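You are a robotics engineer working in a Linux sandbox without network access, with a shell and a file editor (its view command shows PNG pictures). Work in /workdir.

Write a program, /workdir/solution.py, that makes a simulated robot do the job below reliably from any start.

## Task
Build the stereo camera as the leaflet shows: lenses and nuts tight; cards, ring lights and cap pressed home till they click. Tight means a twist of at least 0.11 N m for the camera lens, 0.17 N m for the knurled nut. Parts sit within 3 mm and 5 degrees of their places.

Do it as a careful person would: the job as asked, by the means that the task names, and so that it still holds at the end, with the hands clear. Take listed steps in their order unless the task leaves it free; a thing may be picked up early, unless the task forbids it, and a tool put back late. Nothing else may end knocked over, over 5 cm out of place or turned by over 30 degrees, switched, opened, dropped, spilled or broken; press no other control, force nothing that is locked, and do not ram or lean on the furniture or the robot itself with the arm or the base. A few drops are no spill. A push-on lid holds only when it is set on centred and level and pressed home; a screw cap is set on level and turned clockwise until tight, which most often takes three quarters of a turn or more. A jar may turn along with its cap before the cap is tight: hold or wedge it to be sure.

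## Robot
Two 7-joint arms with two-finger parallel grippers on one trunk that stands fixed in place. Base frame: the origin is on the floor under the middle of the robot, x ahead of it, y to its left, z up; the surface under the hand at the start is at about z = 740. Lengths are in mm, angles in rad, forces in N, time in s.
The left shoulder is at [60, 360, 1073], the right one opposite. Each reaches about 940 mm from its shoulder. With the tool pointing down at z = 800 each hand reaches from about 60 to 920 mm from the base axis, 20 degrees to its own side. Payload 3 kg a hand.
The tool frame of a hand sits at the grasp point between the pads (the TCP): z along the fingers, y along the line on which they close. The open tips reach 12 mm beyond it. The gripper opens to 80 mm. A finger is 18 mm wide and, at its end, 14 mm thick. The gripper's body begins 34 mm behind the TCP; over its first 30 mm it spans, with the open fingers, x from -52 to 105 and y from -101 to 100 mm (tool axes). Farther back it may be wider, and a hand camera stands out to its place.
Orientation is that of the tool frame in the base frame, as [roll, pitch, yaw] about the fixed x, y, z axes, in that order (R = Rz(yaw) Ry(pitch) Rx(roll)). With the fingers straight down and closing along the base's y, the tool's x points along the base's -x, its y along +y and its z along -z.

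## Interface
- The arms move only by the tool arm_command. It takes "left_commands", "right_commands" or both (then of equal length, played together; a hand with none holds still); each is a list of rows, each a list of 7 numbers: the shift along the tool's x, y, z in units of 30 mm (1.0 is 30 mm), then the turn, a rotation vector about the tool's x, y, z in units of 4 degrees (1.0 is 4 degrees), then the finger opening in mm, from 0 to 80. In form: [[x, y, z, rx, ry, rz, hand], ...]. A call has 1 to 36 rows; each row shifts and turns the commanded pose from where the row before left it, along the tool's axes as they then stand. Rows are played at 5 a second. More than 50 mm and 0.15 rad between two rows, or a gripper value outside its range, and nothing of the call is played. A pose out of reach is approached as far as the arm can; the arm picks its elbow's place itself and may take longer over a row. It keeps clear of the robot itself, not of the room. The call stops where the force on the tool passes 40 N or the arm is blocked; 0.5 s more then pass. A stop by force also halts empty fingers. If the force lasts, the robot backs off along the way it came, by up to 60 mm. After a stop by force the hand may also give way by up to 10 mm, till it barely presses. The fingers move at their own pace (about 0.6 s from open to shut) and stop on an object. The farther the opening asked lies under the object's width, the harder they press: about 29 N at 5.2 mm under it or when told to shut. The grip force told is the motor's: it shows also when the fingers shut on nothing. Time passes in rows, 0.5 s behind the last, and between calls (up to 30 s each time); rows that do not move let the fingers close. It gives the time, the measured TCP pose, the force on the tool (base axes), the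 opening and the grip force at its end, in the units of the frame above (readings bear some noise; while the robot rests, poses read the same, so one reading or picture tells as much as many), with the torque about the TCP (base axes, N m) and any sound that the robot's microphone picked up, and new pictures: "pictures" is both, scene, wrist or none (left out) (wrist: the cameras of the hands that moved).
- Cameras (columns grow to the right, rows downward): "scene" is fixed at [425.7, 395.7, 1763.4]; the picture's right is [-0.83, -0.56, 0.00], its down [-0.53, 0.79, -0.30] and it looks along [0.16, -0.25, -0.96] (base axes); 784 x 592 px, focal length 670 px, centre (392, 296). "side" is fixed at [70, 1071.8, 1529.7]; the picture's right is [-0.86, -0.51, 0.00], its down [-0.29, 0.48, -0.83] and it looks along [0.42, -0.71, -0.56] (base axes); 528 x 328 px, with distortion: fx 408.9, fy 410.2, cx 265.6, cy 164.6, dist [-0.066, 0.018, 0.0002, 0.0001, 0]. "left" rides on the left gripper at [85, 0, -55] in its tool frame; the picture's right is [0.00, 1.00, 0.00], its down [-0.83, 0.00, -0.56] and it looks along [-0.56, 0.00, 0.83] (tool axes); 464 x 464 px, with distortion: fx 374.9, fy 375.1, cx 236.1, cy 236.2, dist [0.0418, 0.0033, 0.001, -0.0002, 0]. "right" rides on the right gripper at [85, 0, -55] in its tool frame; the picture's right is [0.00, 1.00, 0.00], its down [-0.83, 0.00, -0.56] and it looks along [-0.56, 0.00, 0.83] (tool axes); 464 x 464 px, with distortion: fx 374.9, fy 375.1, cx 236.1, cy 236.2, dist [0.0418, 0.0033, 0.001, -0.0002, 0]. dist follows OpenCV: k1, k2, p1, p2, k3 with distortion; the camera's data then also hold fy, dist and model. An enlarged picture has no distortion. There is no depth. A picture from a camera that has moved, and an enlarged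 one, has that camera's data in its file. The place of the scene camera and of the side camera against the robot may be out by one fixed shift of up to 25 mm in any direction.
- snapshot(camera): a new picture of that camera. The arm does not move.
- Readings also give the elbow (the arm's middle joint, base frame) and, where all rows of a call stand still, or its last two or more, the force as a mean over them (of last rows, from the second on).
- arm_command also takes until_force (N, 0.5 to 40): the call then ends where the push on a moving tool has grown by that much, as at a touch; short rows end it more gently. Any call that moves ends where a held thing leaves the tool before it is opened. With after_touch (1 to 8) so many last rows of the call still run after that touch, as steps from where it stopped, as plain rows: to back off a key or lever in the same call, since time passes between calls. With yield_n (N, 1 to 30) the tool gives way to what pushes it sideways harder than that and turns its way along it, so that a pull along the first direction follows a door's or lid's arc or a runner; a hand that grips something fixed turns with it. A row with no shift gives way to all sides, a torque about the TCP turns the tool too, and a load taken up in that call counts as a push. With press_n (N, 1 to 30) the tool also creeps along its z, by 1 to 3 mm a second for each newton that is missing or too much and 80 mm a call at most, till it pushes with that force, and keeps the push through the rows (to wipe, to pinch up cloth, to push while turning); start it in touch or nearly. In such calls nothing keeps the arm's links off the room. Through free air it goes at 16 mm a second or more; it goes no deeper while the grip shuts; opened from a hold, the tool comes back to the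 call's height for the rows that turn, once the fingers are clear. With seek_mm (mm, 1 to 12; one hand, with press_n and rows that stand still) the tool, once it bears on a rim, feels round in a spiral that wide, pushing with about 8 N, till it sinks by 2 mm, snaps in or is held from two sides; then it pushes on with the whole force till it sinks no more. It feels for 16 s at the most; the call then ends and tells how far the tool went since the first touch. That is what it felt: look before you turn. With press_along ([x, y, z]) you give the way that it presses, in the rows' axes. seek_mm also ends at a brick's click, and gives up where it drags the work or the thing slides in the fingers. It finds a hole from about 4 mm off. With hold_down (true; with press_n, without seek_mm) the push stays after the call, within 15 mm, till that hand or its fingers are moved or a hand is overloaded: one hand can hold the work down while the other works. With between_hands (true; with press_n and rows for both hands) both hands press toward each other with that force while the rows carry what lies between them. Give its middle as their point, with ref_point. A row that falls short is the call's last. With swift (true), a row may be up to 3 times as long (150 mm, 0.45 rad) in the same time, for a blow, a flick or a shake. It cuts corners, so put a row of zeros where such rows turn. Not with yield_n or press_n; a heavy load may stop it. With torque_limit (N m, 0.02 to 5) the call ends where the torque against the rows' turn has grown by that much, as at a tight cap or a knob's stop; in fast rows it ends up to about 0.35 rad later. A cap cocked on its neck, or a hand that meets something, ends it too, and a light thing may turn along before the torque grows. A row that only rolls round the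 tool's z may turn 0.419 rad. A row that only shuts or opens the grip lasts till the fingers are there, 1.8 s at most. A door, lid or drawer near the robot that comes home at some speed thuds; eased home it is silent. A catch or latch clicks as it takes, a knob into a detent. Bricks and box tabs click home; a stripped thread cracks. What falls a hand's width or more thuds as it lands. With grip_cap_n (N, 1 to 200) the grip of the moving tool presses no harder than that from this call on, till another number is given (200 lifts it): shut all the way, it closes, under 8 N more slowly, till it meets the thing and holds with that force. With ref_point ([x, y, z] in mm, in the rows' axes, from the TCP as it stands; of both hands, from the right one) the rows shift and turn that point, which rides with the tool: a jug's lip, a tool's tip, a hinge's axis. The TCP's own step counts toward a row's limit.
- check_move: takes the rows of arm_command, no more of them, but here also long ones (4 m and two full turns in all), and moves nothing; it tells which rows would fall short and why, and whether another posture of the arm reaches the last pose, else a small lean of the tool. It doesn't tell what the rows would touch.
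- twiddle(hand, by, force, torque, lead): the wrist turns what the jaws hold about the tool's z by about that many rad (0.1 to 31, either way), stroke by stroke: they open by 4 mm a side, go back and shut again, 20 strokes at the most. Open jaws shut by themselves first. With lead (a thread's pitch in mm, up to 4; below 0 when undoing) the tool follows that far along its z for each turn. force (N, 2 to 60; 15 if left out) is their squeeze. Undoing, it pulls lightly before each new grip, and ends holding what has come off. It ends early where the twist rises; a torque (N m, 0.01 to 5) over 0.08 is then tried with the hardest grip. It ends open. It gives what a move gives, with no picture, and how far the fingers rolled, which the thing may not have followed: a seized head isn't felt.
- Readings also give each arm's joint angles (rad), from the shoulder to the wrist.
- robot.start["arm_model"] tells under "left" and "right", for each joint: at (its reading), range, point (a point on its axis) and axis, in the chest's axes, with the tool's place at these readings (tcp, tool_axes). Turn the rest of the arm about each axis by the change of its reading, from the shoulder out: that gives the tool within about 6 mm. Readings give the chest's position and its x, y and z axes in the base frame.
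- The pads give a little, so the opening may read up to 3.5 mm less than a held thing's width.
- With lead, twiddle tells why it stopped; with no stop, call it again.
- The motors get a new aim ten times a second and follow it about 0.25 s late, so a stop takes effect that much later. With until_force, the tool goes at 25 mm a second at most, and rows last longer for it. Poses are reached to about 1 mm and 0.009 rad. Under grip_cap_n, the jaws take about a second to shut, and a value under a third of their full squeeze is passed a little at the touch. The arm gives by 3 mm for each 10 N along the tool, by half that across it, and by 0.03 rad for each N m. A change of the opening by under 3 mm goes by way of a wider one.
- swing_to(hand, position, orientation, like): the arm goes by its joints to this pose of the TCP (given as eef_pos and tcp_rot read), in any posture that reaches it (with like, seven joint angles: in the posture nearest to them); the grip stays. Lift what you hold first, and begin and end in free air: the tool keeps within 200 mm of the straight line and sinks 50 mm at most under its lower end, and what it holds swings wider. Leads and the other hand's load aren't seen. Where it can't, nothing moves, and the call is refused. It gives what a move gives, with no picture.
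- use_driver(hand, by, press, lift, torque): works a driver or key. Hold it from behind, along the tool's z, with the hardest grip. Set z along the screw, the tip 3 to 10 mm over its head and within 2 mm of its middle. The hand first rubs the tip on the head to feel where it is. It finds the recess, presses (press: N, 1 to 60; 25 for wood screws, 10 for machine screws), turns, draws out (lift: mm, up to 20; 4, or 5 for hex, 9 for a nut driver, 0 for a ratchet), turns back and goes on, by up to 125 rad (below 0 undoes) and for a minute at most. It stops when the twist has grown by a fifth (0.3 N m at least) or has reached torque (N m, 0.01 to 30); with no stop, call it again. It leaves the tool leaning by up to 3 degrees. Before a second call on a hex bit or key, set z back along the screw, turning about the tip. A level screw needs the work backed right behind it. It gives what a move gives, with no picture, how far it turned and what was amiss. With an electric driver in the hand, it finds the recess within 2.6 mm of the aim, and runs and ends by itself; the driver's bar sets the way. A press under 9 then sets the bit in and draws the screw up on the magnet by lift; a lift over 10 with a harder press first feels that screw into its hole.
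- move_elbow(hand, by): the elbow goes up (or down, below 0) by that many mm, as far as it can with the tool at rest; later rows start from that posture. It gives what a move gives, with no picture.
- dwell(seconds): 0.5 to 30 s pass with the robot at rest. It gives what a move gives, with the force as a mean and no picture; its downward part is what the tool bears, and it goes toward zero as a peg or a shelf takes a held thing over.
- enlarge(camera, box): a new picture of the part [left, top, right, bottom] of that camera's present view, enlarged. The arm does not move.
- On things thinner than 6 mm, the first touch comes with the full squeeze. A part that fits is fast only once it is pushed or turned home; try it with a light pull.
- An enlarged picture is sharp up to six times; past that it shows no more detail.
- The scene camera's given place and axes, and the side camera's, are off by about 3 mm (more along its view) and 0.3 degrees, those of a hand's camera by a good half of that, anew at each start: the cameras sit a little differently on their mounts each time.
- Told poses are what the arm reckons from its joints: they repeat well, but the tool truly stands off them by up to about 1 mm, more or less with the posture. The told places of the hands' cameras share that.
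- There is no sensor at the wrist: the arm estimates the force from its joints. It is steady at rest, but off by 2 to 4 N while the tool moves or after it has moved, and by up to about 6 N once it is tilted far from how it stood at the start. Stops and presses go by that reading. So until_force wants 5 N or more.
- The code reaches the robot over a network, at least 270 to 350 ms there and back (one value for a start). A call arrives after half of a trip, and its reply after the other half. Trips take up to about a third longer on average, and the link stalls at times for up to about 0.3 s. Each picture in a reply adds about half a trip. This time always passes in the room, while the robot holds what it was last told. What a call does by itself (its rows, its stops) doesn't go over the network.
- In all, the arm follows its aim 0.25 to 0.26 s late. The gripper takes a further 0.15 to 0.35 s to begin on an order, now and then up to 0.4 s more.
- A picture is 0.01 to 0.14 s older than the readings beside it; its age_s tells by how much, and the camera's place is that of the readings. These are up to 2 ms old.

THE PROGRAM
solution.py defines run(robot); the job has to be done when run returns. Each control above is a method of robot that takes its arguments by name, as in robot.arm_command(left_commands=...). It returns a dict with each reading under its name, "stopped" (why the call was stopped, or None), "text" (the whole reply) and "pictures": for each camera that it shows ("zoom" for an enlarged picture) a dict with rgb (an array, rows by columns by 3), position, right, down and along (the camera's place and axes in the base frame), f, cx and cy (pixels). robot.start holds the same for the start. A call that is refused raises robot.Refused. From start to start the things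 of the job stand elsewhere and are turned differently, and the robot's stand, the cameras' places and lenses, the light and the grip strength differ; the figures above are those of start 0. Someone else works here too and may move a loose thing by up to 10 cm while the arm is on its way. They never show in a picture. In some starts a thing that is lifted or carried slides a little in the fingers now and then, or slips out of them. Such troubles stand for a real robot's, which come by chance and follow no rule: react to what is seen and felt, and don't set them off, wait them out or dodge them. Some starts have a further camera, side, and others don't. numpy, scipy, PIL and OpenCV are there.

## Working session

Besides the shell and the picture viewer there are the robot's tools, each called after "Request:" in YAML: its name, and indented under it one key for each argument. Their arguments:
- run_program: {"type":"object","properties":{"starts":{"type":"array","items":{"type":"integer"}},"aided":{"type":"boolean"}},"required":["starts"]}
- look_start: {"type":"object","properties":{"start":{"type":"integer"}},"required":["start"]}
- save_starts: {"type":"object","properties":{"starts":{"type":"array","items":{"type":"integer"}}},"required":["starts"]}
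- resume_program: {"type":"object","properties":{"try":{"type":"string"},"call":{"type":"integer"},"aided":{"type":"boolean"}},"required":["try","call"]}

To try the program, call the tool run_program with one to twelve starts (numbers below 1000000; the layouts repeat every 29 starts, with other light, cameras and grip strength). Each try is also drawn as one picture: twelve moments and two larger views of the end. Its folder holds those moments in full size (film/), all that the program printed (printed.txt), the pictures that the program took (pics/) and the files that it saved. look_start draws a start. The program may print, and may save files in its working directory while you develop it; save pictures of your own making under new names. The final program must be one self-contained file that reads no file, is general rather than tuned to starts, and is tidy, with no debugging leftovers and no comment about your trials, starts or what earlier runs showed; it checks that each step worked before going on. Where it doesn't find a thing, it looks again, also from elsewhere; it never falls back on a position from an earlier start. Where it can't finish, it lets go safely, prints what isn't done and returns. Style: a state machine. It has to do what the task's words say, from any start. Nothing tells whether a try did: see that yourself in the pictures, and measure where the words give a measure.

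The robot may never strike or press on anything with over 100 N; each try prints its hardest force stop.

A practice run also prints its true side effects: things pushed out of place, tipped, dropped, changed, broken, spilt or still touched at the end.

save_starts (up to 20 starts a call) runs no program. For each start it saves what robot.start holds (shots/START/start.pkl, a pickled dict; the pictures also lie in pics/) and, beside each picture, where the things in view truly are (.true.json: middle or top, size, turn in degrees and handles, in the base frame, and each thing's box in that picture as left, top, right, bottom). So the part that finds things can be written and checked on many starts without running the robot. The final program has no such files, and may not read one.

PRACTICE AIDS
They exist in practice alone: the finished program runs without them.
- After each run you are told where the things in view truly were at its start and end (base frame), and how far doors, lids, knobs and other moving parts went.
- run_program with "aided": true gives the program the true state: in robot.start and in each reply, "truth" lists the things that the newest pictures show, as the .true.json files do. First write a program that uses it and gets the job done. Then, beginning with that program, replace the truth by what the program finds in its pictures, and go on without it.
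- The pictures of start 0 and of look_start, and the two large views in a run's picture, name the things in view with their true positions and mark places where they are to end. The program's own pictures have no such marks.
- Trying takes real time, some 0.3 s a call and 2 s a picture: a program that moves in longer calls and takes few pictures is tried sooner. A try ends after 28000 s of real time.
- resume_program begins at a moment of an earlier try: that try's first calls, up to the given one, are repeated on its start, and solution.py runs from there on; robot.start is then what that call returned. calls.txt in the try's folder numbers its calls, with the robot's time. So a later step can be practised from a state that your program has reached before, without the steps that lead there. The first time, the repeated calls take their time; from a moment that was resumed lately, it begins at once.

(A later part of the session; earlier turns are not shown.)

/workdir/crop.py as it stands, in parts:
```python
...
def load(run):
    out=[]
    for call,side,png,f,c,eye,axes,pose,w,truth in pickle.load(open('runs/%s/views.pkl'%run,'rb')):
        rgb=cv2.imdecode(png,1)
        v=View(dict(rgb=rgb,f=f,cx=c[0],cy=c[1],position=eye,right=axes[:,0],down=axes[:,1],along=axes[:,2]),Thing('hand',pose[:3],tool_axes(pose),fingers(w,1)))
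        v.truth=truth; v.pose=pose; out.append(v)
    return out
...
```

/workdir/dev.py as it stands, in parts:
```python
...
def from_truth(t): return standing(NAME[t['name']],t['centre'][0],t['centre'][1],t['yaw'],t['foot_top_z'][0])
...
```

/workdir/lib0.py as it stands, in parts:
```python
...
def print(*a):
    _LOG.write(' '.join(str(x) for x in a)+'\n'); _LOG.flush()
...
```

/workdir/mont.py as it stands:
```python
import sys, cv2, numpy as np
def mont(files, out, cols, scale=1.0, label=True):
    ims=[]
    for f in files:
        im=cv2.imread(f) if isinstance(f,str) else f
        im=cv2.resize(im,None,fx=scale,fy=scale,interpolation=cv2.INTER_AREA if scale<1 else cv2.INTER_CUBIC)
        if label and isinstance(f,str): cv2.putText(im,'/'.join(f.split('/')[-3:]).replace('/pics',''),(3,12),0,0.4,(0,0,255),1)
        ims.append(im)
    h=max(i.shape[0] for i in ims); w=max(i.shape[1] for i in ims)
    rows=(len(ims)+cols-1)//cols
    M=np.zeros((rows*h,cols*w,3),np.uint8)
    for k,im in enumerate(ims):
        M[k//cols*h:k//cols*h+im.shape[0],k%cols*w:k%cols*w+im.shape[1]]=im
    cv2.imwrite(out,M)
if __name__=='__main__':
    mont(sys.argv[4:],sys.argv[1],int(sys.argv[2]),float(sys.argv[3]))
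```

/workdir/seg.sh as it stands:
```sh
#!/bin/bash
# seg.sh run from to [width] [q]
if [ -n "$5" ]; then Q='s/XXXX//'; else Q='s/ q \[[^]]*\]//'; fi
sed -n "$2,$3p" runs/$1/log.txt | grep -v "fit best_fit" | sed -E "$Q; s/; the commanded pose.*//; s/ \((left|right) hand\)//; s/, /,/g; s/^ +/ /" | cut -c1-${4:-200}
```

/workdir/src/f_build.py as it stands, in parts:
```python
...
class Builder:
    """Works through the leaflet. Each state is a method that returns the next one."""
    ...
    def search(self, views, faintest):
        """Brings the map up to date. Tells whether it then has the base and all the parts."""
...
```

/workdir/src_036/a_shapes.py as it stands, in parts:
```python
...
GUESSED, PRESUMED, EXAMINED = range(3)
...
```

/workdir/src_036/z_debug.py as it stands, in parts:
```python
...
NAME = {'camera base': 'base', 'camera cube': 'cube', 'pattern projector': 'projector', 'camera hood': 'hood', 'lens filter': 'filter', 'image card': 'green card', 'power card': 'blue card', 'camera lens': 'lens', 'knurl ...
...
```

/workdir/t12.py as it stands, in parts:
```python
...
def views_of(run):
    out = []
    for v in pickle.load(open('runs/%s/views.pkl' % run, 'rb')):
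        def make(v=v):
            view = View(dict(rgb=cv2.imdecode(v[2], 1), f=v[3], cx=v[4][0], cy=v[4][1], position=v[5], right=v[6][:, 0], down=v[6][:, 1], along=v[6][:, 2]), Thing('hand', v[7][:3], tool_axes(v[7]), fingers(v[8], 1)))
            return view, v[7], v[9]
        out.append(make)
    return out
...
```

```bash
cd /workdir; grep -n -E "^(!!|end|   (plan|identify|likeliest))|twiddle|fit inspect (lens)" runs/038_start132/log.txt | cut -c1-210; ls runs/038_start132/film
```

```text
33:   plan left green card step 9.7 [824.82, 409.86, 784.0, 2.2, 0.0, 0.0] -> [709.69, 155.78, 791.0, 6.56, 0.0, 0.0] cost 0.8 cpu 0.4
72:   plan left blue card step 9.7 [824.5, 469.52, 785.38, 1.46, -10.0, 0.0] -> [718.0, 80.62, 792.28, 6.57, -10.0, 0.0] cost 0.99 cpu 0.23
111:   plan left projector step 33.8 [623.06, 412.76, 777.0, 30.87, 0.0, 0.0] -> [713.78, 118.13, 789.15, -83.33, 0.0, 0.0] cost 0.3 cpu 0.27
149:   plan left cube step 29.7 [680.78, 379.19, 765.0, -60.32, 0.0, 0.0] -> [704.81, 193.45, 777.08, -83.45, 0.0, 0.0] cost 0.14 cpu 0.32
160:!! carry Setback the cube has left the fingers 
192:   identify cube sure 0.87 [689.06, 324.94, 758.8] lean 0 guess [688.97, 325.19, 758.8] 
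194:   plan left cube step 29.7 [689.06, 324.94, 765.0, -68.34, 0.0, 0.0] -> [704.81, 192.78, 777.08, -83.41, 0.0, 0.0] cost 0.15 cpu 0.34
235:   plan left cube step 29.7 [737.32, 480.44, 765.0, -55.29, 0.0, 0.0] -> [721.03, 41.48, 777.03, -82.92, 0.0, 0.0] cost 0.11 cpu 0.32
273:   plan left lens step 29.2 [614.46, -205.4, 772.5, -90.0, 0.0, 0.0] -> [702.81, 190.09, 817.55, -12.91, 0.0, 0.0] cost 1.91 cpu 0.4
305:   . twiddle 146 332.2 12.01 6 None [701.6, 190.3, 817.2]
306:   . twiddle 147 361.4 5.27 4 the twist at the wrist rose to the torque asked for [701.3, 190.5, 817.0]
314:      fit inspect lens 1 score 0.97 n 174 moved [0.03, 0.14, -0.06] [0.0, 0.0, 0.0] at [702.45, 190.04, 784.77] -82.9 
317:   plan right lens relocate 29.2 [871.98, -59.47, 775.23, 30.0, -26.0, 0.0] -> [628.0, -32.0, 775.23, 45.0, -26.0, 0.0] cost 14.25 cpu 0.55
344:   plan left lens step 29.2 [628.19, -31.93, 772.5, -74.61, 0.0, 0.0] -> [720.86, 41.29, 817.34, -27.95, 0.0, 0.0] cost 0.16 cpu 0.28
377:   . twiddle 179 475.9 12.01 6 None [720.4, 41.4, 816.1]
378:   . twiddle 180 505.0 5.22 4 the twist at the wrist rose to the torque asked for [720.7, 41.7, 815.9]
386:      fit inspect lens 1 score 0.96 n 173 moved [-0.0, -0.0, -0.04] [0.0, 0.0, 0.0] at [721.1, 41.43, 784.97] -83.0 
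389:   plan left hood relocate 21.8 [919.38, 129.8, 833.77, -11.86, -33.0, 0.0] -> [772.0, 328.0, 833.77, 18.14, -33.0, 0.0] cost 22.02 cpu 1.13
400:!! carry Setback the hood has left the fingers 
432:   identify hood sure 0.89 [873.46, 197.8, 782.0] lean 0 guess [872.97, 198.08, 782.0] 
434:   plan left hood relocate 21.8 [873.46, 197.8, 832.18, -33.93, -10.0, 0.0] -> [700.0, 376.0, 832.18, -3.93, -10.0, 0.0] cost 15.71 cpu 0.85
457:   plan left hood step 53.8 [700.62, 375.77, 805.0, -34.22, 0.0, 0.0] -> [711.83, 115.6, 817.01, -82.93, 0.0, 0.0] cost 0.09 cpu 0.25
495:   plan left nut step 24.2 [661.8, 517.57, 757.23, 10.0, -26.0, 0.0] -> [694.5, 254.71, 774.58, -44.95, -26.0, 0.0] cost 8.4 cpu 0.35
566:   plan right nut step 24.2 [616.43, 267.14, 757.23, 20.0, -26.0, 0.0] -> [728.89, -22.82, 773.96, 134.73, -26.0, 0.0] cost 11.06 cpu 0.22
665:   plan left filter step 33.1 [647.21, -102.27, 758.5, -90.0, 0.0, 0.0] -> [710.37, 192.55, 848.33, -55.55, 0.0, 0.0] cost 0.04 cpu 0.28
704:   plan left filter step 33.1 [585.7, 132.63, 758.5, -30.0, 0.0, 0.0] -> [721.47, 43.91, 849.18, -70.64, 0.0, 0.0] cost 0.13 cpu 0.12
740:   plan left ring light step 53.4 [571.02, 7.38, 755.5, -75.0, 0.0, 0.0] -> [710.7, 193.23, 845.48, -70.96, 0.0, 0.0] cost 0.05 cpu 0.17
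779:   plan right ring light step 53.4 [642.54, -337.38, 756.88, 30.0, -10.0, 0.0] -> [721.66, 43.54, 846.98, 79.2, -10.0, 0.0] cost 0.65 cpu 0.05
819:   plan right cap step 29.0 [693.98, -201.43, 757.19, 45.0, -18.0, 0.0] -> [714.89, 118.18, 847.35, 79.35, -18.0, 0.0] cost 2.32 cpu 0.08
861:end 1131.1 15
00_0s.png
01_35s.png
02_62s.png
03_99s.png
04_146s.png
05_187s.png
06_273s.png
07_406s.png
08_629s.png
09_887s.png
10_986s.png
11_1131s.png
```

View /workdir/runs/038_start132/film.png

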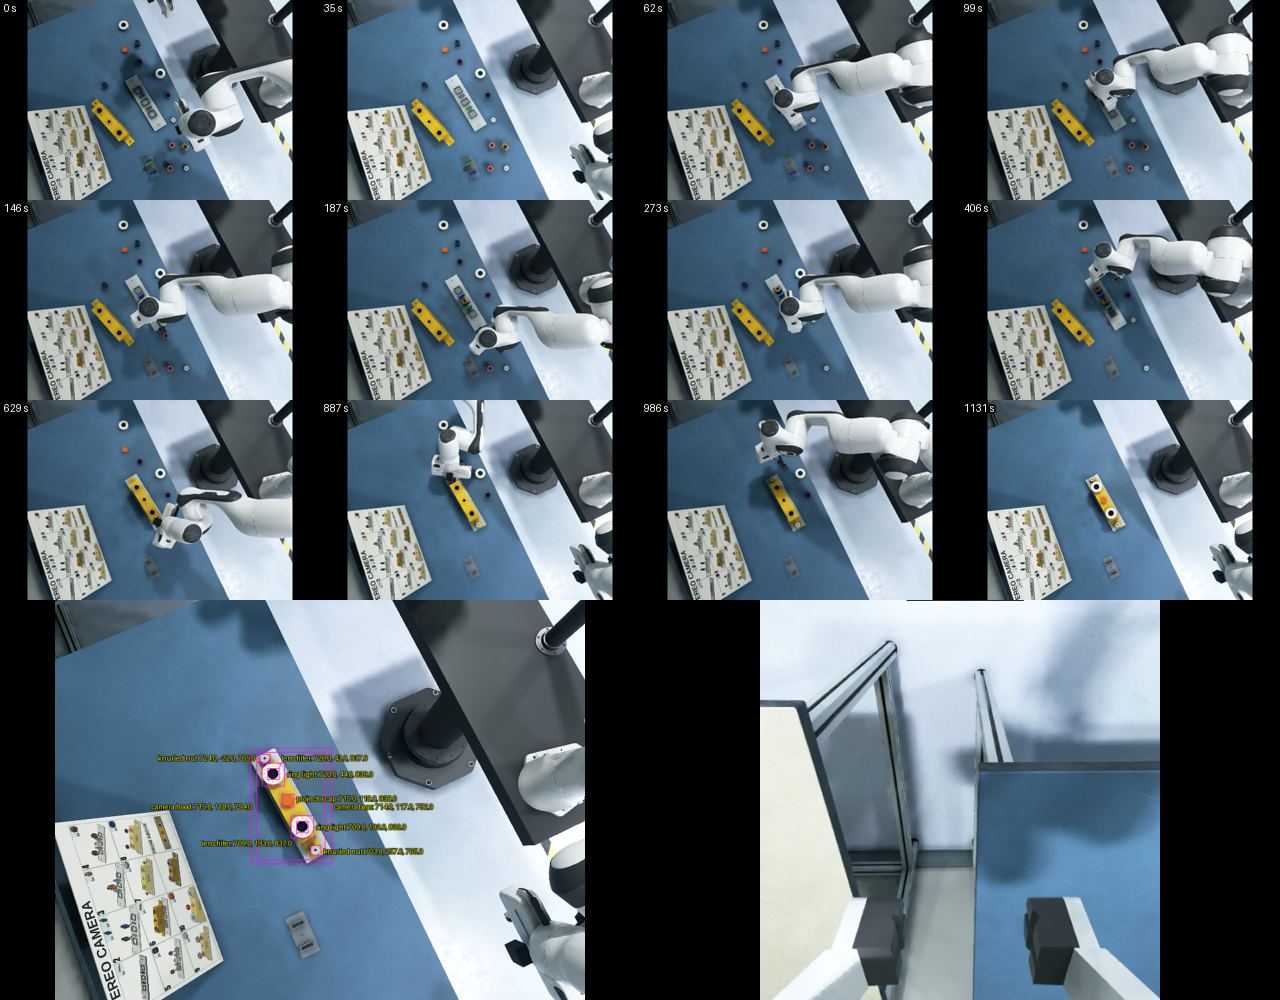

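```bash
cd /workdir && cat t24.py; grep -n -E "look |^== (inspect|sight|carry)" runs/038_start132/log.txt | sed -n '40,110p' | cut -c1-100 | paste - - | cut -c1-170
```

```text
from t12 import *
run=sys.argv[1]; V=views_of(run); ims=[]
for k in map(int,sys.argv[2:]):
    v=V[k]()[0]; im=v.rgb[:,:,::-1].copy(); cv2.putText(im,str(k),(4,18),0,.6,(0,255,255),2); ims.append(im)
while len(ims)%3: ims.append(0*ims[0])
cv2.imwrite('v/a.png',np.vstack([np.hstack(ims[i:i+3]) for i in range(0,len(ims),3)]))
203:== carry 188.5 3	205:   look 32 [704.8, 192.5, 857.1, -83.4, -0.11, 0.09]
225:== inspect 219.4 3	228:   look 33 [703.3, 193.4, 843.2, -83.57, -0.11, -0.38]
238:   look 34 [738.7, 481.2, 842.5, -55.67, 0.11, -0.21]	244:== carry 233.8 4
246:   look 35 [719.4, 41.8, 856.3, -83.29, -0.29, -0.21]	264:== inspect 248.2 4
266:   look 36 [719.8, 42.4, 844.1, -82.77, 0.11, -0.09]	276:   look 37 [613.2, -204.8, 843.2, -89.99, 0.4, -0.09]
282:== carry 260.2 5	284:   look 38 [703.4, 190.6, 865.0, -13.33, -0.11, 0.21]
307:== inspect 361.4 5	309:   look 39 [702.6, 189.4, 879.1, -12.7, 0.0, 0.09]
322:   look 40 [871.5, -60.3, 846.0, 29.92, -25.61, 0.08]	328:== carry 380.1 6
330:   look 41 [627.7, -32.7, 866.8, 44.91, -25.38, 0.03]	348:   look 42 [628.8, -32.8, 844.6, -74.4, 0.23, -0.21]
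354:== carry 406.0 6	356:   look 43 [721.2, 41.5, 864.6, -27.88, -0.06, -0.09]
379:== inspect 505.0 6	381:   look 44 [720.5, 40.1, 878.7, -27.71, -0.29, -0.03]
392:   look 45 [913.9, 131.7, 922.8, -11.62, -25.78, -0.03]	398:== carry 519.9 7
406:   look 46 [620.6, 478.9, 1149.8, -0.0, 19.88, -0.09]	408:   look 47 [740.3, 298.5, 1098.6, -0.09, 0.11, 0.09]
410:   look 48 [620.1, 179.5, 1149.8, -0.22, 20.0, 0.35]	413:   look 49 [620.1, -338.8, 1148.5, -0.14, 20.11, -0.19]
415:   look 50 [740.2, -160.1, 1098.1, 0.21, 0.17, -0.03]	417:   look 51 [619.9, -100.3, 1150.5, 0.35, 20.11, -0.09]
427:   look 52 [807.9, 136.8, 1042.9, 68.67, 0.0, 0.03]	429:   look 53 [798.2, 179.8, 1043.5, 13.61, 0.11, 0.09]
431:   look 54 [814.8, 249.0, 1042.8, -41.23, 0.29, 0.09]	437:   look 55 [873.5, 198.6, 921.0, -33.96, -9.68, 0.32]
443:== carry 571.1 7	445:   look 56 [699.7, 376.5, 923.6, -4.12, -9.91, -0.09]
458:== sight 585.9 7	460:   look 57 [711.9, 115.1, 899.5, -83.0, 0.29, 0.02]
466:   look 58 [700.0, 376.7, 895.5, -34.01, 0.0, 0.21]	472:== carry 598.1 7
474:   look 59 [711.8, 115.4, 905.5, -82.6, -0.11, 0.09]	489:== inspect 612.3 7
491:   look 60 [711.6, 115.5, 912.6, -83.0, 0.0, 0.09]	498:   look 61 [663.8, 517.8, 846.1, 9.64, -26.01, 0.08]
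504:== carry 625.4 8	506:   look 62 [692.7, 254.7, 865.6, -45.19, -25.9, -0.02]
557:== inspect 784.6 8	559:   look 63 [694.4, 255.3, 858.6, -44.92, -25.78, -0.29]
573:   look 64 [616.4, 267.8, 847.8, 19.96, -26.07, 0.08]	579:== carry 811.7 9
581:   look 65 [729.6, -22.4, 865.6, 134.69, -26.01, 0.03]	630:== inspect 946.0 9
632:   look 66 [724.7, -23.2, 857.8, 134.96, -26.01, -0.24]	647:   look 67 [619.8, 479.3, 1150.3, -0.06, 19.82, 0.09]
649:   look 68 [739.1, 299.3, 1099.9, 0.09, 0.0, 0.03]	651:   look 69 [619.3, 179.6, 1149.9, 0.08, 19.88, 0.36]
654:   look 70 [620.4, -339.1, 1148.6, -0.23, 19.77, -0.09]	656:   look 71 [740.5, -160.3, 1099.6, -0.21, 0.0, -0.21]
658:   look 72 [620.5, -99.7, 1149.4, 0.22, 19.88, -0.03]	669:   look 73 [646.9, -102.2, 843.2, -90.1, 0.0, -0.21]
675:== carry 992.1 10	677:   look 74 [709.6, 192.8, 878.2, -55.73, 0.0, 0.21]
694:== inspect 1005.6 10	696:   look 75 [710.4, 192.1, 908.3, -55.55, 0.0, -0.09]
707:   look 76 [585.3, 132.7, 844.3, -29.77, 0.06, 0.32]	713:== carry 1018.3 11
715:   look 77 [721.0, 43.9, 878.0, -70.68, 0.23, 0.21]	730:== inspect 1030.7 11
732:   look 78 [720.4, 43.7, 908.5, -70.57, 0.23, 0.09]	743:   look 79 [570.0, 8.3, 844.1, -75.09, 0.4, -0.09]
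749:== carry 1043.8 12	
```

```bash
cd /workdir && python t24.py 038_start132 44 57 60 75 77 78
```

```text
(no output)
```

View /workdir/v/a.png

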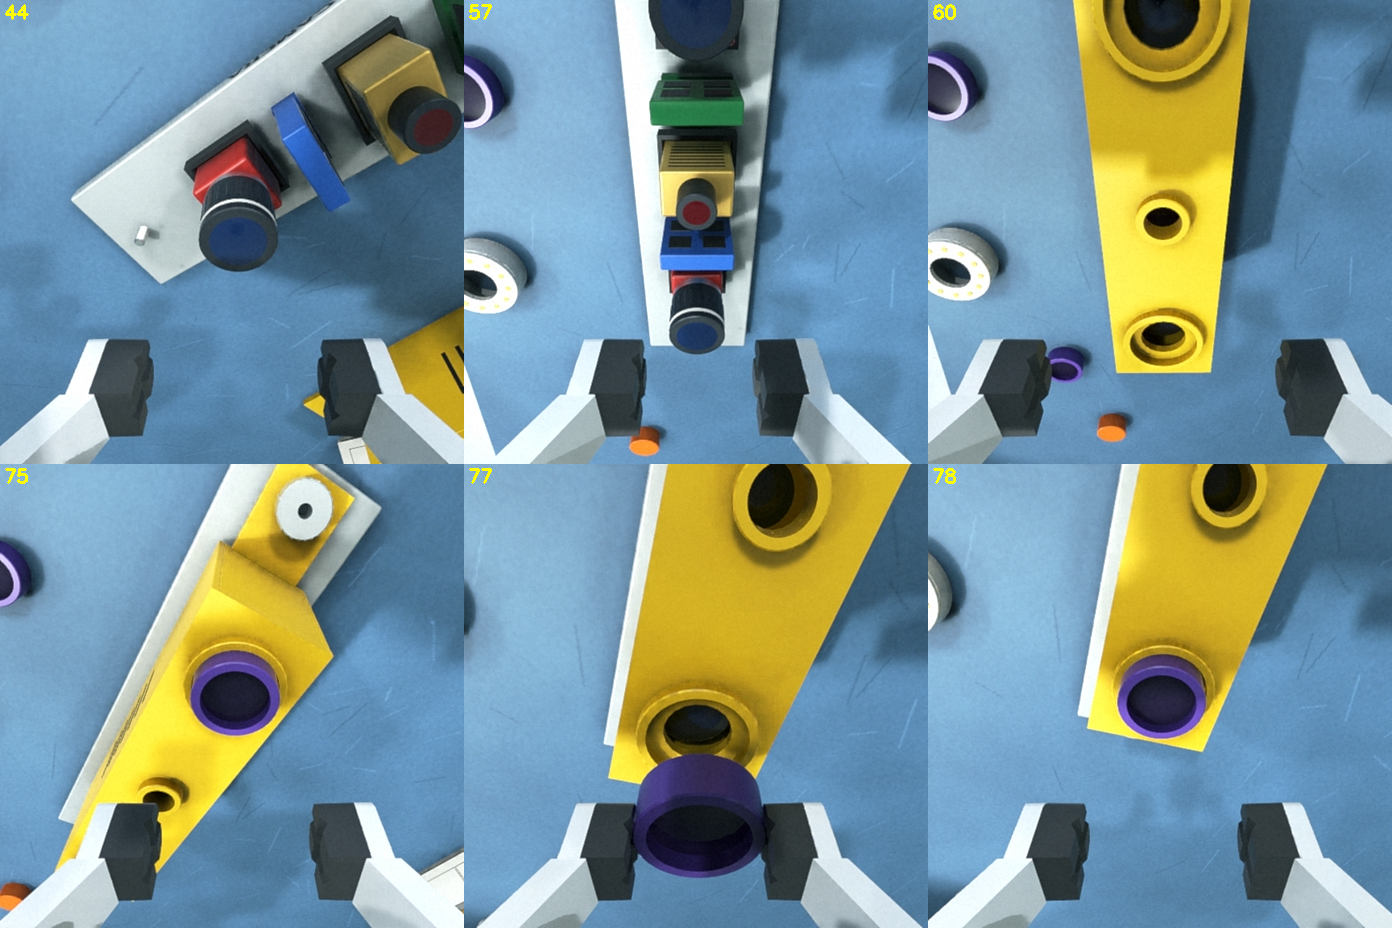

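```bash
cd /workdir && for s in 131 136 137 138; do echo "--- $s"; grep -n -E "^(!!|end|   (identify|likeliest|found))|STALE" runs/038_start$s/log.txt | awk '!/STALE/ || !seen++' | cut -c1-420; done
```

```text
--- 131
16:   found [('base', 687, 79, 92), ('hood', 866, -58, 91), ('green', 777, 260, 90), ('blue ', 777, 320, 91), ('ring ', 778, -109, 0), ('ring ', 627, -458, 0), ('proje', 654, 351, 60), ('cube', 848, 264, 26), ('cube', 607, 180, 21), ('filte', 749, -254, 0), ('filte', 678, -316, 0), ('cap', 668, -173, 0), ('nut', 530, 95, 0), ('nut', 725, 418, 0), ('lens', 620, -274, 0), ('lens', 548, 26, 0), ('leafl', 950, -98, -8), 
389:!! grasp Setback the fingers did not get hold of the nut 
410:   found [('base', 685, 78, 92), ('ring ', 778, -109, 0), ('ring ', 627, -458, 0), ('filte', 749, -254, 0), ('filte', 678, -316, 0), ('cap', 668, -173, 0), ('nut?', 529, 95, 0), ('nut', 725, 418, 0), ('leafl', 950, -98, -8), ('holde', 777, 290, 90)] missing []
422:   identify nut sure 0.00 [470.69, 96.92, 755.46] lean 90 guess [528.93, 94.57, 748.0] 
423:!! examine Setback the nut is not where it was thought to be 
443:   found [('base', 686, 78, 92), ('ring ', 778, -109, 0), ('ring ', 627, -458, 0), ('filte', 749, -254, 0), ('filte', 678, -316, 0), ('cap', 668, -173, 0), ('nut', 725, 418, 0), ('nut?', 540, 175, 0), ('leafl', 950, -98, -8), ('holde', 777, 290, 90)] missing []
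455:   identify nut sure 0.75 [540.47, 176.03, 748.1] lean 0 guess [539.65, 175.38, 748.0] 
782:end 1041.5 15
--- 136
16:   found [('base', 677, 1, -90), ('hood', 866, 32, 85), ('green', 776, 262, 89), ('blue ', 776, 322, 91), ('ring ', 639, -427, 0), ('ring ', 592, -218, 0), ('proje', 779, 161, 13), ('cube', 599, 197, 1), ('cube', 572, 424, 6), ('filte', 592, -309, 0), ('filte', 768, -305, 0), ('cap', 749, -9, 0), ('nut', 548, 66, 0), ('nut', 537, 212, 0), ('lens', 648, -300, 0), ('lens', 918, 113, 0), ('leafl', 978, 106, 0), ('hol
296:!! choose Setback there is no way to fetch a lens 
317:   likeliest lens 6 merit 0.41 [688.0, -52.0, 767.75] 
318:   found [('base', 679, -1, -90), ('hood', 866, 32, 85), ('ring ', 639, -427, 0), ('ring ', 592, -218, 0), ('filte', 592, -309, 0), ('filte', 768, -305, 0), ('nut', 548, 66, 0), ('nut', 537, 212, 0), ('cap', 581, 304, -15), ('lens?', 688, -52, 0), ('leafl', 978, 106, 0), ('holde', 776, 292, 90)] missing []
329:   identify lens sure 0.01 [685.55, -51.76, 756.35] lean 43 guess [688.0, -52.0, 767.75] 
330:!! examine Setback the lens is not where it was thought to be 
351:   likeliest lens 6 merit 0.31 [596.0, -44.0, 755.65] 
352:   found [('base', 680, -1, -90), ('hood', 866, 32, 85), ('ring ', 639, -427, 0), ('ring ', 592, -218, 0), ('filte', 592, -309, 0), ('filte', 768, -305, 0), ('nut', 548, 66, 0), ('nut', 537, 212, 0), ('cap', 581, 304, -15), ('lens?', 596, -44, 0), ('leafl', 978, 106, 0), ('holde', 776, 292, 90)] missing []
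363:   identify lens sure 0.82 [595.67, -46.27, 755.65] lean 0 guess [596.0, -44.0, 755.65] 
798:end 1054.1 15
--- 137
16:   found [('base', 563, 177, -91), ('hood', 707, 243, 110), ('green', 678, 459, 89), ('blue ', 678, 518, 92), ('ring ', 545, -164, 0), ('ring ', 465, 56, 0), ('proje', 587, 678, 23), ('cube', 425, 412, -3), ('cube', 448, 509, 2), ('filte', 695, -8, 0), ('filte', 507, -35, 0), ('cap', 699, -107, 0), ('nut', 594, 382, 0), ('nut', 793, 459, 0), ('lens', 442, 248, 0), ('lens', 455, -125, 0), ('leafl', 905, 284, -13), 
304:!! approach Setback the lens is not where it was thought to be 
325:   likeliest lens 6 merit 0.34 [444.0, -188.0, 755.65] 
326:   found [('base', 560, 178, -91), ('ring ', 545, -164, 0), ('ring ', 465, 56, 0), ('filte', 695, -8, 0), ('filte', 507, -35, 0), ('cap', 699, -107, 0), ('nut', 594, 382, 0), ('nut', 793, 459, 0), ('hood', 748, 208, 80), ('lens?', 444, -188, 0), ('leafl', 905, 284, -13), ('holde', 678, 489, 90)] missing []
337:   identify lens sure 0.81 [438.79, -187.83, 755.65] lean 0 guess [444.0, -188.0, 755.65] 
624:   STALE
644:   found [('base', 561, 177, -91), ('ring ', 545, -164, 0), ('ring ', 465, 56, 0), ('filte', 507, -35, 0), ('cap', 699, -107, 0), ('leafl', 905, 284, -13), ('holde', 678, 489, 90)] missing []
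809:end 1061.6 15
--- 138
16:   found [('base', 595, 75, 93), ('hood', 699, 144, 91), ('green', 674, 410, 88), ('blue ', 675, 470, 88), ('ring ', 686, -164, 0), ('ring ', 785, 76, 0), ('proje', 809, 227, 132), ('cube', 757, 338, 3), ('cube', 769, 443, 72), ('filte', 474, -93, 0), ('filte', 445, 114, 0), ('cap', 496, -254, 0), ('nut', 422, 533, 0), ('nut', 574, 425, 0), ('lens', 772, -42, 0), ('lens', 737, 61, 0), ('leafl', 895, 190, -11), ('h
259:!! approach Setback the lens is not where it was thought to be 
279:   likeliest lens 6 merit 0.36 [496.0, -160.0, 755.65] 
280:   found [('base', 594, 75, 93), ('ring ', 686, -164, 0), ('ring ', 785, 76, 0), ('filte', 474, -93, 0), ('filte', 445, 114, 0), ('cap', 496, -254, 0), ('nut', 422, 533, 0), ('nut', 574, 425, 0), ('lens', 772, -42, 0), ('hood', 461, 328, 91), ('lens?', 496, -160, 0), ('leafl', 895, 190, -11), ('holde', 674, 440, 90)] missing []
291:   identify lens sure 0.77 [494.3, -155.61, 755.65] lean 0 guess [496.0, -160.0, 755.65] 
776:end 1012.1 15
```

```bash
cd /workdir && n=$(grep -n '^!! set_down' runs/038_start141/log.txt | cut -d: -f1); ./seg.sh 038_start141 $((n-26)) $((n+32)) 190
```

```text
 . 273 852.0 r 9  [419.3,-569.7,1038.8] F [2.1,0.2,-1.7] Tz -0.08 w 32.2 0.0 
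 . 274 855.2 l 11  [558.1,-69.2,845.6] F [-0.8,0.2,-0.8] Tz 0.0 w 45.5 0.1 
 look 53 [558.1,-69.2,845.6,-90.27,0.0,0.32]
 fit approach filter 1 score 0.87 n 188 moved [2.1,-0.2,0.0] [0.0,0.0,0.0] at [562.32,-69.13,740.0] 0.0 
== grasp 855.2 10
 . 277 857.8 l 4  [562.0,-69.6,775.2] F [0.2,0.9,1.9] Tz 0.02 w 45.5 0.1 
 . 278 859.6 l 5 {'until': 10} [562.1,-69.5,759.2] F [0.9,0.7,1.0] Tz 0.15 w 45.5 0.0 
 . 279 861.1 l 2 {'grip_': 200} [562.1,-69.5,759.1] F [1.3,0.3,1.4] Tz 0.15 w 33.0 9.2 
== carry 861.1 10
 . 280 865.4 l 17  [683.5,175.8,879.1] F [1.3,1.6,2.4] Tz -0.04 w 33.0 9.6 
 look 54 [683.5,175.8,879.1,-61.68,-0.11,0.26]
 fit locate_assembly base 11 score 0.88 n 354 moved [-0.02,0.01,0.05] [0.0,0.0,-0.0] at [679.4,101.71,740.05] -91.6 
 fit locate_assembly hood 1 score 0.85 n 152 moved [0.19,0.05,0.0] [0.0,0.0,0.04] at [679.59,101.76,752.05] -91.5 
== set_down 865.4 10
 . 282 868.5 l 2  [683.0,175.3,879.3] F [0.8,1.2,0.9] Tz -0.07 w 33.0 9.9 
 . 283 870.0 l 1  [683.0,175.3,879.2] F [0.5,1.1,1.4] Tz -0.07 w 32.8 23.5 
 . 284 871.6 l 4 {'until': 9} [682.5,175.7,861.7] F [0.4,-0.4,1.0] Tz 0.04 w 32.8 22.8 
 . 285 874.3 l 10 {'until': 6} [682.6,177.0,852.9] F [0.2,0.0,1.8] Tz 0.06 w 32.5 22.7 ["stopped in row 9: force
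 . 286 876.3 l 6 {'until': 12} [682.2,176.8,852.3] F [1.9,-0.4,1.5] Tz 0.06 w 32.5 23.3 ["stopped in row 6: force
 . 287 884.0 l 3 {'press': 9,'seek_': 3} [680.6,174.6,851.6] F [1.4,-0.4,-0.3] Tz -0.09 w 32.5 22.8 ['the left tool went since the first touch: [-1.7,-2.0,-0.4]','stopped in row 3: it sank a
!! set_down Setback the filter does not go in 
== recover 884.0 10
== carry 884.0 10
 . 288 886.3 l 7  [681.6,176.1,879.0] F [0.5,-0.4,-1.0] Tz 0.03 w 32.5 22.0 
 look 55 [681.6,176.1,879.0,-61.4,-0.11,0.09]
 fit locate_assembly base 11 score 0.90 n 356 moved [0.0,0.01,0.01] [0.0,0.0,0.01] at [677.65,101.63,740.01] -91.2 
 fit locate_assembly hood 1 score 0.88 n 152 moved [0.15,0.05,0.0] [0.0,0.0,0.04] at [677.99,101.74,752.01] -91.2 
== set_down 886.3 10
 . 290 889.5 l 3  [679.6,177.5,879.1] F [1.1,0.7,0.2] Tz 0.0 w 32.5 22.3 
 . 291 890.6 l 1  [679.5,177.4,879.0] F [0.6,1.0,0.3] Tz 0.0 w 32.5 22.6 
 . 292 892.3 l 4 {'until': 9} [679.7,177.2,861.3] F [0.1,1.8,-0.6] Tz 0.04 w 32.5 22.5 
 . 293 894.9 l 10 {'until': 6} [679.7,177.7,852.7] F [-0.4,-0.7,0.3] Tz 0.02 w 32.5 22.4 ["stopped in row 9: force
 . 294 896.8 l 5 {'until': 12} [679.7,177.7,852.8] F [-0.3,-0.6,2.0] Tz 0.02 w 32.5 22.5 ["stopped in row 5: force
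 . 295 906.1 l 3 {'press': 9,'seek_': 3} [680.3,178.3,848.7] F [1.5,1.5,2.4] Tz -0.11 w 32.5 22.2 ['the left tool went since the first touch: [0.4,0.5,-4.0]','stopped in row 3: it sank and b
== fasten 906.1 10
== inspect 906.1 10
 . 296 909.1 l 9  [682.4,176.6,908.2] F [0.1,0.9,1.2] Tz 0.01 w 41.3 0.1 
 look 56 [682.4,176.6,908.2,-61.17,0.0,0.21]
 fit locate_assembly base 11 score 0.90 n 363 moved [-0.03,0.02,0.17] [0.0,0.0,0.01] at [679.13,101.95,740.17] -91.2 
 fit locate_assembly hood 1 score 0.90 n 160 moved [0.16,0.09,0.0] [0.0,0.0,0.08] at [679.63,102.14,752.17] -91.1 
 fit inspect filter 1 score 0.97 n 162 moved [-0.02,-0.01,-0.56] [0.0,0.0,0.0] at [681.02,177.12,829.61] -91.2 
```

```bash
cd /workdir && cat t12.py; cat t2.py | head -50; ls shots | wc -l; ls *.pkl; sed -n 1,40p t3.py
```

```text
from dev import *
import re, ast, types
def views_of(run):
    out = []
    for v in pickle.load(open('runs/%s/views.pkl' % run, 'rb')):
        def make(v=v):
            view = View(dict(rgb=cv2.imdecode(v[2], 1), f=v[3], cx=v[4][0], cy=v[4][1], position=v[5], right=v[6][:, 0], down=v[6][:, 1], along=v[6][:, 2]), Thing('hand', v[7][:3], tool_axes(v[7]), fingers(v[8], 1)))
            return view, v[7], v[9]
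        out.append(make)
    return out
vec = lambda p, l: np.array(ast.literal_eval(re.search(p + r' (\[.*?\])', l).group(1)))
if __name__ == '__main__':
  stats = {}
  for run in sys.argv[1:]:
    V = views_of(run); L = open('runs/%s/log.txt' % run).read().split('\n')
    for i, l in enumerate(L):
        if l.startswith('   plan'): plan = l
        if 'grip_\': 200' in l: pickz = ast.literal_eval(re.search(r'\} (\[.*?\])', l).group(1))[2]
        if 'fit measure_load' in l and L[i-1].startswith('   look') and 'truth' in l and 'tumble' not in plan:
            view, pose, T = V[int(L[i-1].split()[1])]()
            kind = re.search(r'measure_load (.*?) 1 score', l).group(1)
            at = vec(' at', l) - vec('moved', l); yaw = float(re.search(r'\] (\S+) truth', l).group(1))
            at[2] -= pickz - ast.literal_eval(re.search(r'(\[.*?\])', plan).group(1))[2]
            t = vec('truth', l); foot = float(l.split()[-1])
            arm = types.SimpleNamespace(pose=pose, measured=pose, held=standing(kind, *at[:2], yaw, at[2]), load=None)
            b = types.SimpleNamespace(scene=[from_truth(x) for x in T if x['name'] in NAME and x['centre'] != t.tolist() and x['tilt'] < 3])
            got = []
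            def spy(*a, _f=best_fit, **k):
                r = _f(*a, **k); got.append(r[0]); return r
            real, globals()['best_fit'] = best_fit, spy
            import dev; dev.best_fit = spy
            Builder.measure_load(b, arm, view); dev.best_fit = globals()['best_fit'] = real
            p = in_room(arm.load, pose) if arm.load else arm.held
            stats.setdefault(kind, []).append([got[0], p.position[2] - foot, p.lean])
            if abs(p.position[2] - foot) > 2 or p.lean > 1.5 or abs(at[2] - foot) > 2.5 or got[0] < .35:
                print(run, L[i-1].split()[1], kind, 'score %.2f' % got[0], 'prior dz %.1f' % (at[2] - foot), 'now dz %.1f' % (p.position[2] - foot), 'lean %.1f' % p.lean, re.search(r'tilt \d+', l).group(0), 'moved', (p.position - at).round(1))
  for k, s in stats.items(): s = np.array(s); print(k, len(s), 'score min/med', s[:, 0].min().round(2), np.median(s[:, 0]).round(2), 'dz med/sd', np.median(s[:, 1]).round(2), s[:, 1].std().round(2))
from dev import *
import meas
def hood(w=54,L=210,fw=42,ft=5,top=78,roof=4,d=24,dm=13,co=42,cb=35,cm=20):
    return [block('yellow',310,fw,0,ft),block('yellow',L,w,0,top-roof,hole=(L-6,w-6)),block('black',L-6,w-6,ft,top-roof-.1),
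      block('yellow',90,w,top-roof,top,hole=(dm,dm)),tube('yellow',cm,top-roof,84,bore=dm),
      *(s for x in (-75,75) for s in (block('yellow',L-150,w,top-roof,top,x,hole=(d,d)),tube('yellow',co,top-roof,top,x,bore=d),tube('yellow',co,top,84,x,bore=cb)))]
def base(w=75,t=12,h=22,po=38,pi=31,mo=32,mv=42,mi=25,miv=35,so=12.5,sv=34.5,hs=22,ch=1):
    def pocket(x,a,b,c,d): return [block('black',a,b,t,h-ch,x,hole=(c,d)),block('black',a,b,h-ch,h,x,hole=(c+2*ch,d+2*ch))]
    return [block('grey',320,w,0,t),*pocket(0,mo,mv,mi,miv),*pocket(-75,po,po,pi,pi),*pocket(75,po,po,pi,pi),block('green',so,sv,t,hs,-37.5),block('blue',so,sv,t,hs,37.5),*(tube('grey',6,12,25,x) for x in (-141,141))]
M={'base':base,'hood':hood,
 'projector':lambda a=24,b=34,h=45,d=16,g=11,top=62,z0=0:[block('gold',a,b,z0,h),tube('black',d,h,top),tube('wine',g,top-1,top+.1)],
 'cube':lambda a=29.6,h=31,d=28,b=21,top=38,z0=0:[block('red',a,a,z0,h),tube('grey',d,h,top,bore=b),tube('red',b,h,top-.1,bore=b-.2)],
 'nut':lambda d=25,z=3,top=16,b=6.6:[tube('grey',16,0,z),tube('grey',d,z,top),tube('black',b,15,top+.1)],
 'lens':lambda d=29.5,z=5,top=31,a=26,b=28,g=21.5:[tube('grey',20,0,z),tube('black',d,z,top),tube('white',d+.1,a,b),tube('navy',g,top-1,top+.1)],
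 'filter':lambda d=34,b=26.4,top=14:[tube('purple',d,0,top,bore=b),tube('smoke',b,0,top-.1)],
 'ring light':lambda d=54,b=27,top=18:[tube('white',d,0,top,bore=b),tube('black',b,top-1,top-.1)],
 'cap':lambda d=30,top=15:[tube('orange',d,0,top)],
 'green card':lambda a=10,b=38,z=10,top=48:[block('green',a,b,z,top),block('gold',5.5,27,0,z)]}
import inspect
def optimise(kind,items,freeze=()):
    f=M[kind]; P={k:float(v.default) for k,v in inspect.signature(f).parameters.items()}
    def cost(P):
        sol=f(**P); tot=0
        for v,t in items:
            c=Thing(kind,t.position,t.axes,sol); e=Edges(v,[c],[],2.5)
            if len(e.points)<8: continue
            o,w=e.nearest(1.0); S=e.slopes(c.middle)@np.array(on_table(c,1,1)).T
            st=solve(S,o,w,.5,np.full(S.shape[1],.01)); r=o-S@st
            tot+=(w/(1+(r/.4)**2)).mean()
        return tot/len(items)
    best=cost(P); b0=best
    for d in (.8,.4,.4,.2):
        for k in P:
            if k in freeze: continue
            for sg in (1,-1):
                while True:
                    Q=dict(P); Q[k]+=sg*d; c=cost(Q)
                    if c>best+.0015: best,P=c,Q
                    else: break
    print(kind,len(items),round(b0,2),round(best,2),{k:round(v,1) for k,v in P.items()},flush=True); SHAPES[kind]=f(**P)
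SHAPES['base']=base()
for rnd in range(2):
    items={k:[] for k in M}
    for s in (1,2,3,4,6,8,11,16):
        T,P=dataset(s); b0=[t for t in T if t.kind=='base'][0]
        for h in ('left','right'):
            V=[v for tag,hh,v in P if tag=='cal' and hh==h]
            if not V: continue
            b=b0.placed(b0.position,b0.axes); m,sc,mis=calibrate(V,b,[]); items['base']+=[(v,b) for v in V[::2]]
            if rnd: print(s,h,m[:3].round(1),np.degrees(m[3:]).round(2),round(sc,2),round(mis,2))
38
rooms.pkl
from dev import *
COUNT={'base':1,'hood':1,'green card':1,'blue card':1,'ring light':2,'projector':1,'cube':2,'filter':2,'cap':1,'nut':2,'lens':2}
ims=[]
for s in (1,2,3,4,6,8,11,16):
    T,P=dataset(s); t0=time.time()
    S=Survey([v for tag,h,v in P if tag=='survey'])
    T.append(standing('holder',*np.mean([t.position[:2] for t in T if 'card' in t.kind],0),90))
    scene=[]; out=[]
    for k,n in COUNT.items():
        if k=='green card':
            L=S.leaflet()
            if L: S.explain(L)
        if k=='ring light':
            H=standing('holder',*np.mean([t.position[:2] for t in scene if 'card' in t.kind],0),90); out.append('H %.2f'%S.confirm(H,scene,3,3)); S.explain(H); scene.append(H)
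        F=S.find(standing(k,0,0,0,745 if 'card' in k else 740),n+1,scene)
        for i,(sure,t) in enumerate(F):
            u=min([u for u in T if u.kind==k],key=lambda u:np.linalg.norm(u.position-t.position)); e=np.linalg.norm(u.position-t.position)
            dy=wrap(t.yaw-u.yaw,SYMMETRY.get(k,.001))
            if i<n or sure>.15: out.append(('(' if i>=n else '')+'%s %.2f'%(k[:4],sure)+(' e%.0f'%e if e>4.5 else '')+(' y%.0f'%dy if abs(dy)>4 else ''))
            if sure>.3 and i<n: scene.append(t); S.explain(t)
    print(s,round(time.time()-t0,1),len(scene),'; '.join(out),'| leaf',L and (L.position.round(),round(L.yaw),round(L.bounds.half[1]*2)))
    if s in(3,8,11): ims+=[np.array(list(PALETTE.values()),np.uint8)[:,::-1][l] for l in S.labels]
mont(ims,'v/m.png',4,.7)
```

```bash
cd /workdir && python t24.py 038_start138 0 1 2 3 4 5
```

```text
(no output)
```

View /workdir/v/a.png

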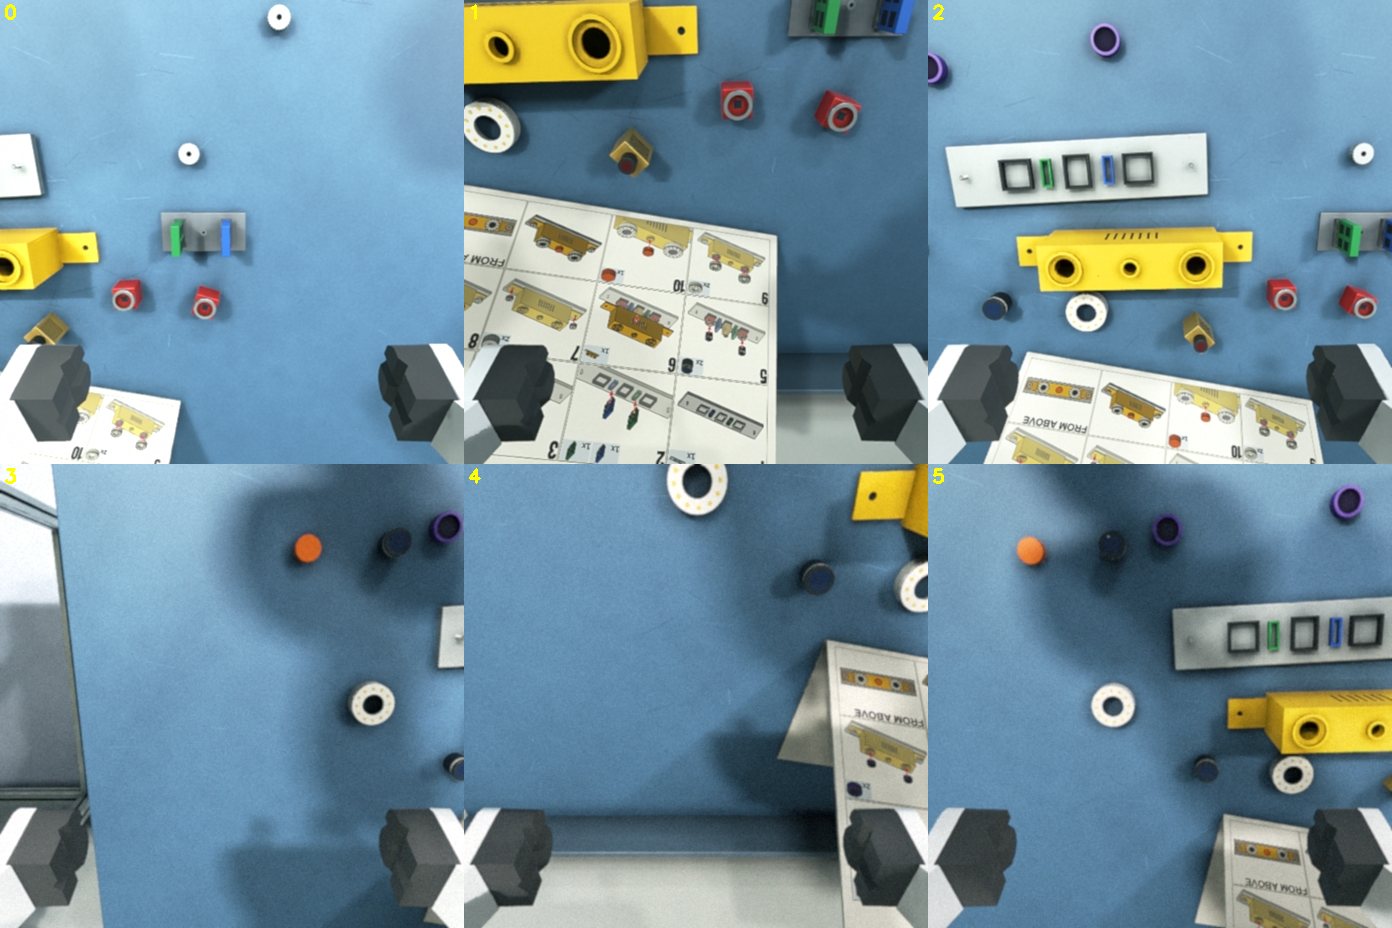

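```bash
cd /workdir && cat dev.py; ls shots | tr '\n' ' '; ls shots/20 shots/20/pics; ls -d runs/*/ | wc -l; ls runs/*/views.pkl | wc -l; ls runs/*/views.pkl | cut -d/ -f2 | cut -d_ -f1 | uniq -c | tr '\n' ' '
```

```text
import pickle,sys,glob,time
import numpy as np,cv2
from mont import mont
for f in sorted(glob.glob('/workdir/src/[a-y]_*.py')): exec(compile(open(f).read(),f,'exec'))
NAME={'camera base':'base','camera cube':'cube','pattern projector':'projector','camera hood':'hood','lens filter':'filter','image card':'green card','power card':'blue card','camera lens':'lens','knurled nut':'nut','ring light':'ring light','projector cap':'cap'}
def from_truth(t): return standing(NAME[t['name']],t['centre'][0],t['centre'][1],t['yaw'],t['foot_top_z'][0])
def R5(q): return Rotation.from_euler('ZXY',[q[3],0,180+q[4]],degrees=True).as_matrix()
def dataset(s):
    d=pickle.load(open('/workdir/runs/009_start%s/data.pkl'%s,'rb'))
    things=[from_truth(t) for t in d['truth'].values()]
    return things,[(tag,h,View(p,Thing('hand',np.array(q[:3]),R5(q),fingers(80,1)+HAND_BODY[:1]))) for tag,h,q,p in d['pics']]
def overlay(view,groups,scene,k=1,text=''):
    im=cv2.resize(view.rgb[:,:,::-1],None,fx=k,fy=k,interpolation=cv2.INTER_CUBIC)
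    for g in groups:
        e=Edges(view,g if isinstance(g,list) else [g],scene,3.0)
        if not len(e.points): continue
        o,w=e.nearest(1.5*e.tolerance); px=view.project(e.points)[0]
        for p,a,b in zip(px,o,w):
            cv2.circle(im,tuple(np.rint(((p+.5)*k-.5)*16).astype(int)),16,(0,255,0) if b>.5 and abs(a)<1.3*e.tolerance else (255,0,255),-1,cv2.LINE_AA,4)
    cv2.putText(im,text,(4,18),0,.55,(0,255,255),2); return im
0 1 10 11 116 12 13 14 145 15 16 17 18 19 2 20 21 22 23 24 25 26 27 28 29 3 35 4 49 5 58 6 64 7 78 8 87 9 shots/20:
pics
start.pkl

shots/20/pics:
000_left.json
000_left.png
000_left.true.json
000_right.json
000_right.png
000_right.true.json
000_scene.json
000_scene.png
000_scene.true.json
000_side.json
000_side.png
000_side.true.json
219
154
      4 014       4 015      11 017      12 018      12 019      12 024       6 025       5 026       4 027      12 028      12 030      12 031      12 035      12 036      12 037      12 038 
```

```bash
cd /workdir && cat > t30.py <<'EOF'
# first-survey benchmark: python t30.py [run prefixes]
from t12 import *
import json, os, types
def layout(n):
    T=[]
    for f in glob.glob('shots/%d/pics/*.true.json'%(n%29)):
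        d=json.load(open(f)); d=d if isinstance(d,list) else next(v for v in d.values() if isinstance(v,list) and v and isinstance(v[0],dict))
        for t in d:
            if t['name'] in NAME and not any(u['name']==t['name'] and np.linalg.norm(np.subtract(u['centre'],t['centre']))<5 for u in T): T.append(t)
    return [from_truth(t) for t in T]
def builder():
    b=Builder.__new__(Builder); b.base,b.mounted,b.loose,b.fixtures=None,[],[],{}
    b.tabletop=b.searched=None; b.mirages=[]; b.move=None; return b
def runs(prefixes):
    seen=set()
    for p in prefixes:
        for f in sorted(glob.glob('runs/%s_*/views.pkl'%p)):
            r=f.split('/')[1]; n=int(r.split('start')[1])
            if n in seen: continue
            V=views_of(r)
            if len(V)<6 or abs(V[0]()[1][2]-1150)>5: continue
            seen.add(n); yield r,n,[V[k]()[0] for k in range(6)]
if __name__=='__main__':
    bad=tot=0
    for r,n,views in runs(sys.argv[1:]):
        T=layout(n); b=builder(); ok=b.search(views,0.3); out=[]
        found=[b.base]+b.loose
        for t in found:
            e=min(np.linalg.norm(u.position[:2]-t.position[:2]) for u in T if u.kind==t.kind)
            if e>12 or t.certainty==GUESSED: out.append('%s%s at %s e%.0f'%(t.kind,'?'*(t.certainty==GUESSED),t.position[:2].round(),e))
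        tot+=1; bad+=bool(out or not ok)
        if out or not ok: print(r,len(T),b.missing,out,flush=True)
    print(bad,'of',tot)
EOF
export OMP_NUM_THREADS=1; (time python t30.py 038 037 036 > /tmp/a.txt 2>&1 &  python t30.py 035 031 030 028 024 019 > /tmp/b.txt 2>&1; wait); cat /tmp/a.txt /tmp/b.txt
```

```text
038_start132 16 [] ['hood at [919. 130.] e13']
038_start133 16 [] ['cap? at [ 604. -360.] e3']
038_start136 16 [] ['lens at [918. 113.] e360']
038_start138 16 [] ['lens at [737.  61.] e108']
037_start119 16 [] ['lens? at [ 548. -136.] e5']
036_start109 16 [] ['lens at [737.  61.] e108']
036_start114 16 [] ['lens? at [ 788. -612.] e392']
7 of 36
035_start51 16 [] ['lens at [741.  65.] e110']
031_start235 16 [] ['lens? at [ 544. -140.] e8']
028_start177 16 [] ['lens? at [ 544. -136.] e4']
024_start17 16 [] ['cap? at [ 608. -364.] e3']
019_start3 16 [] ['lens at [ 845. -514.] e485']
5 of 64
real	1m55.001s
user	1m52.451s
sys	0m0.869s
```

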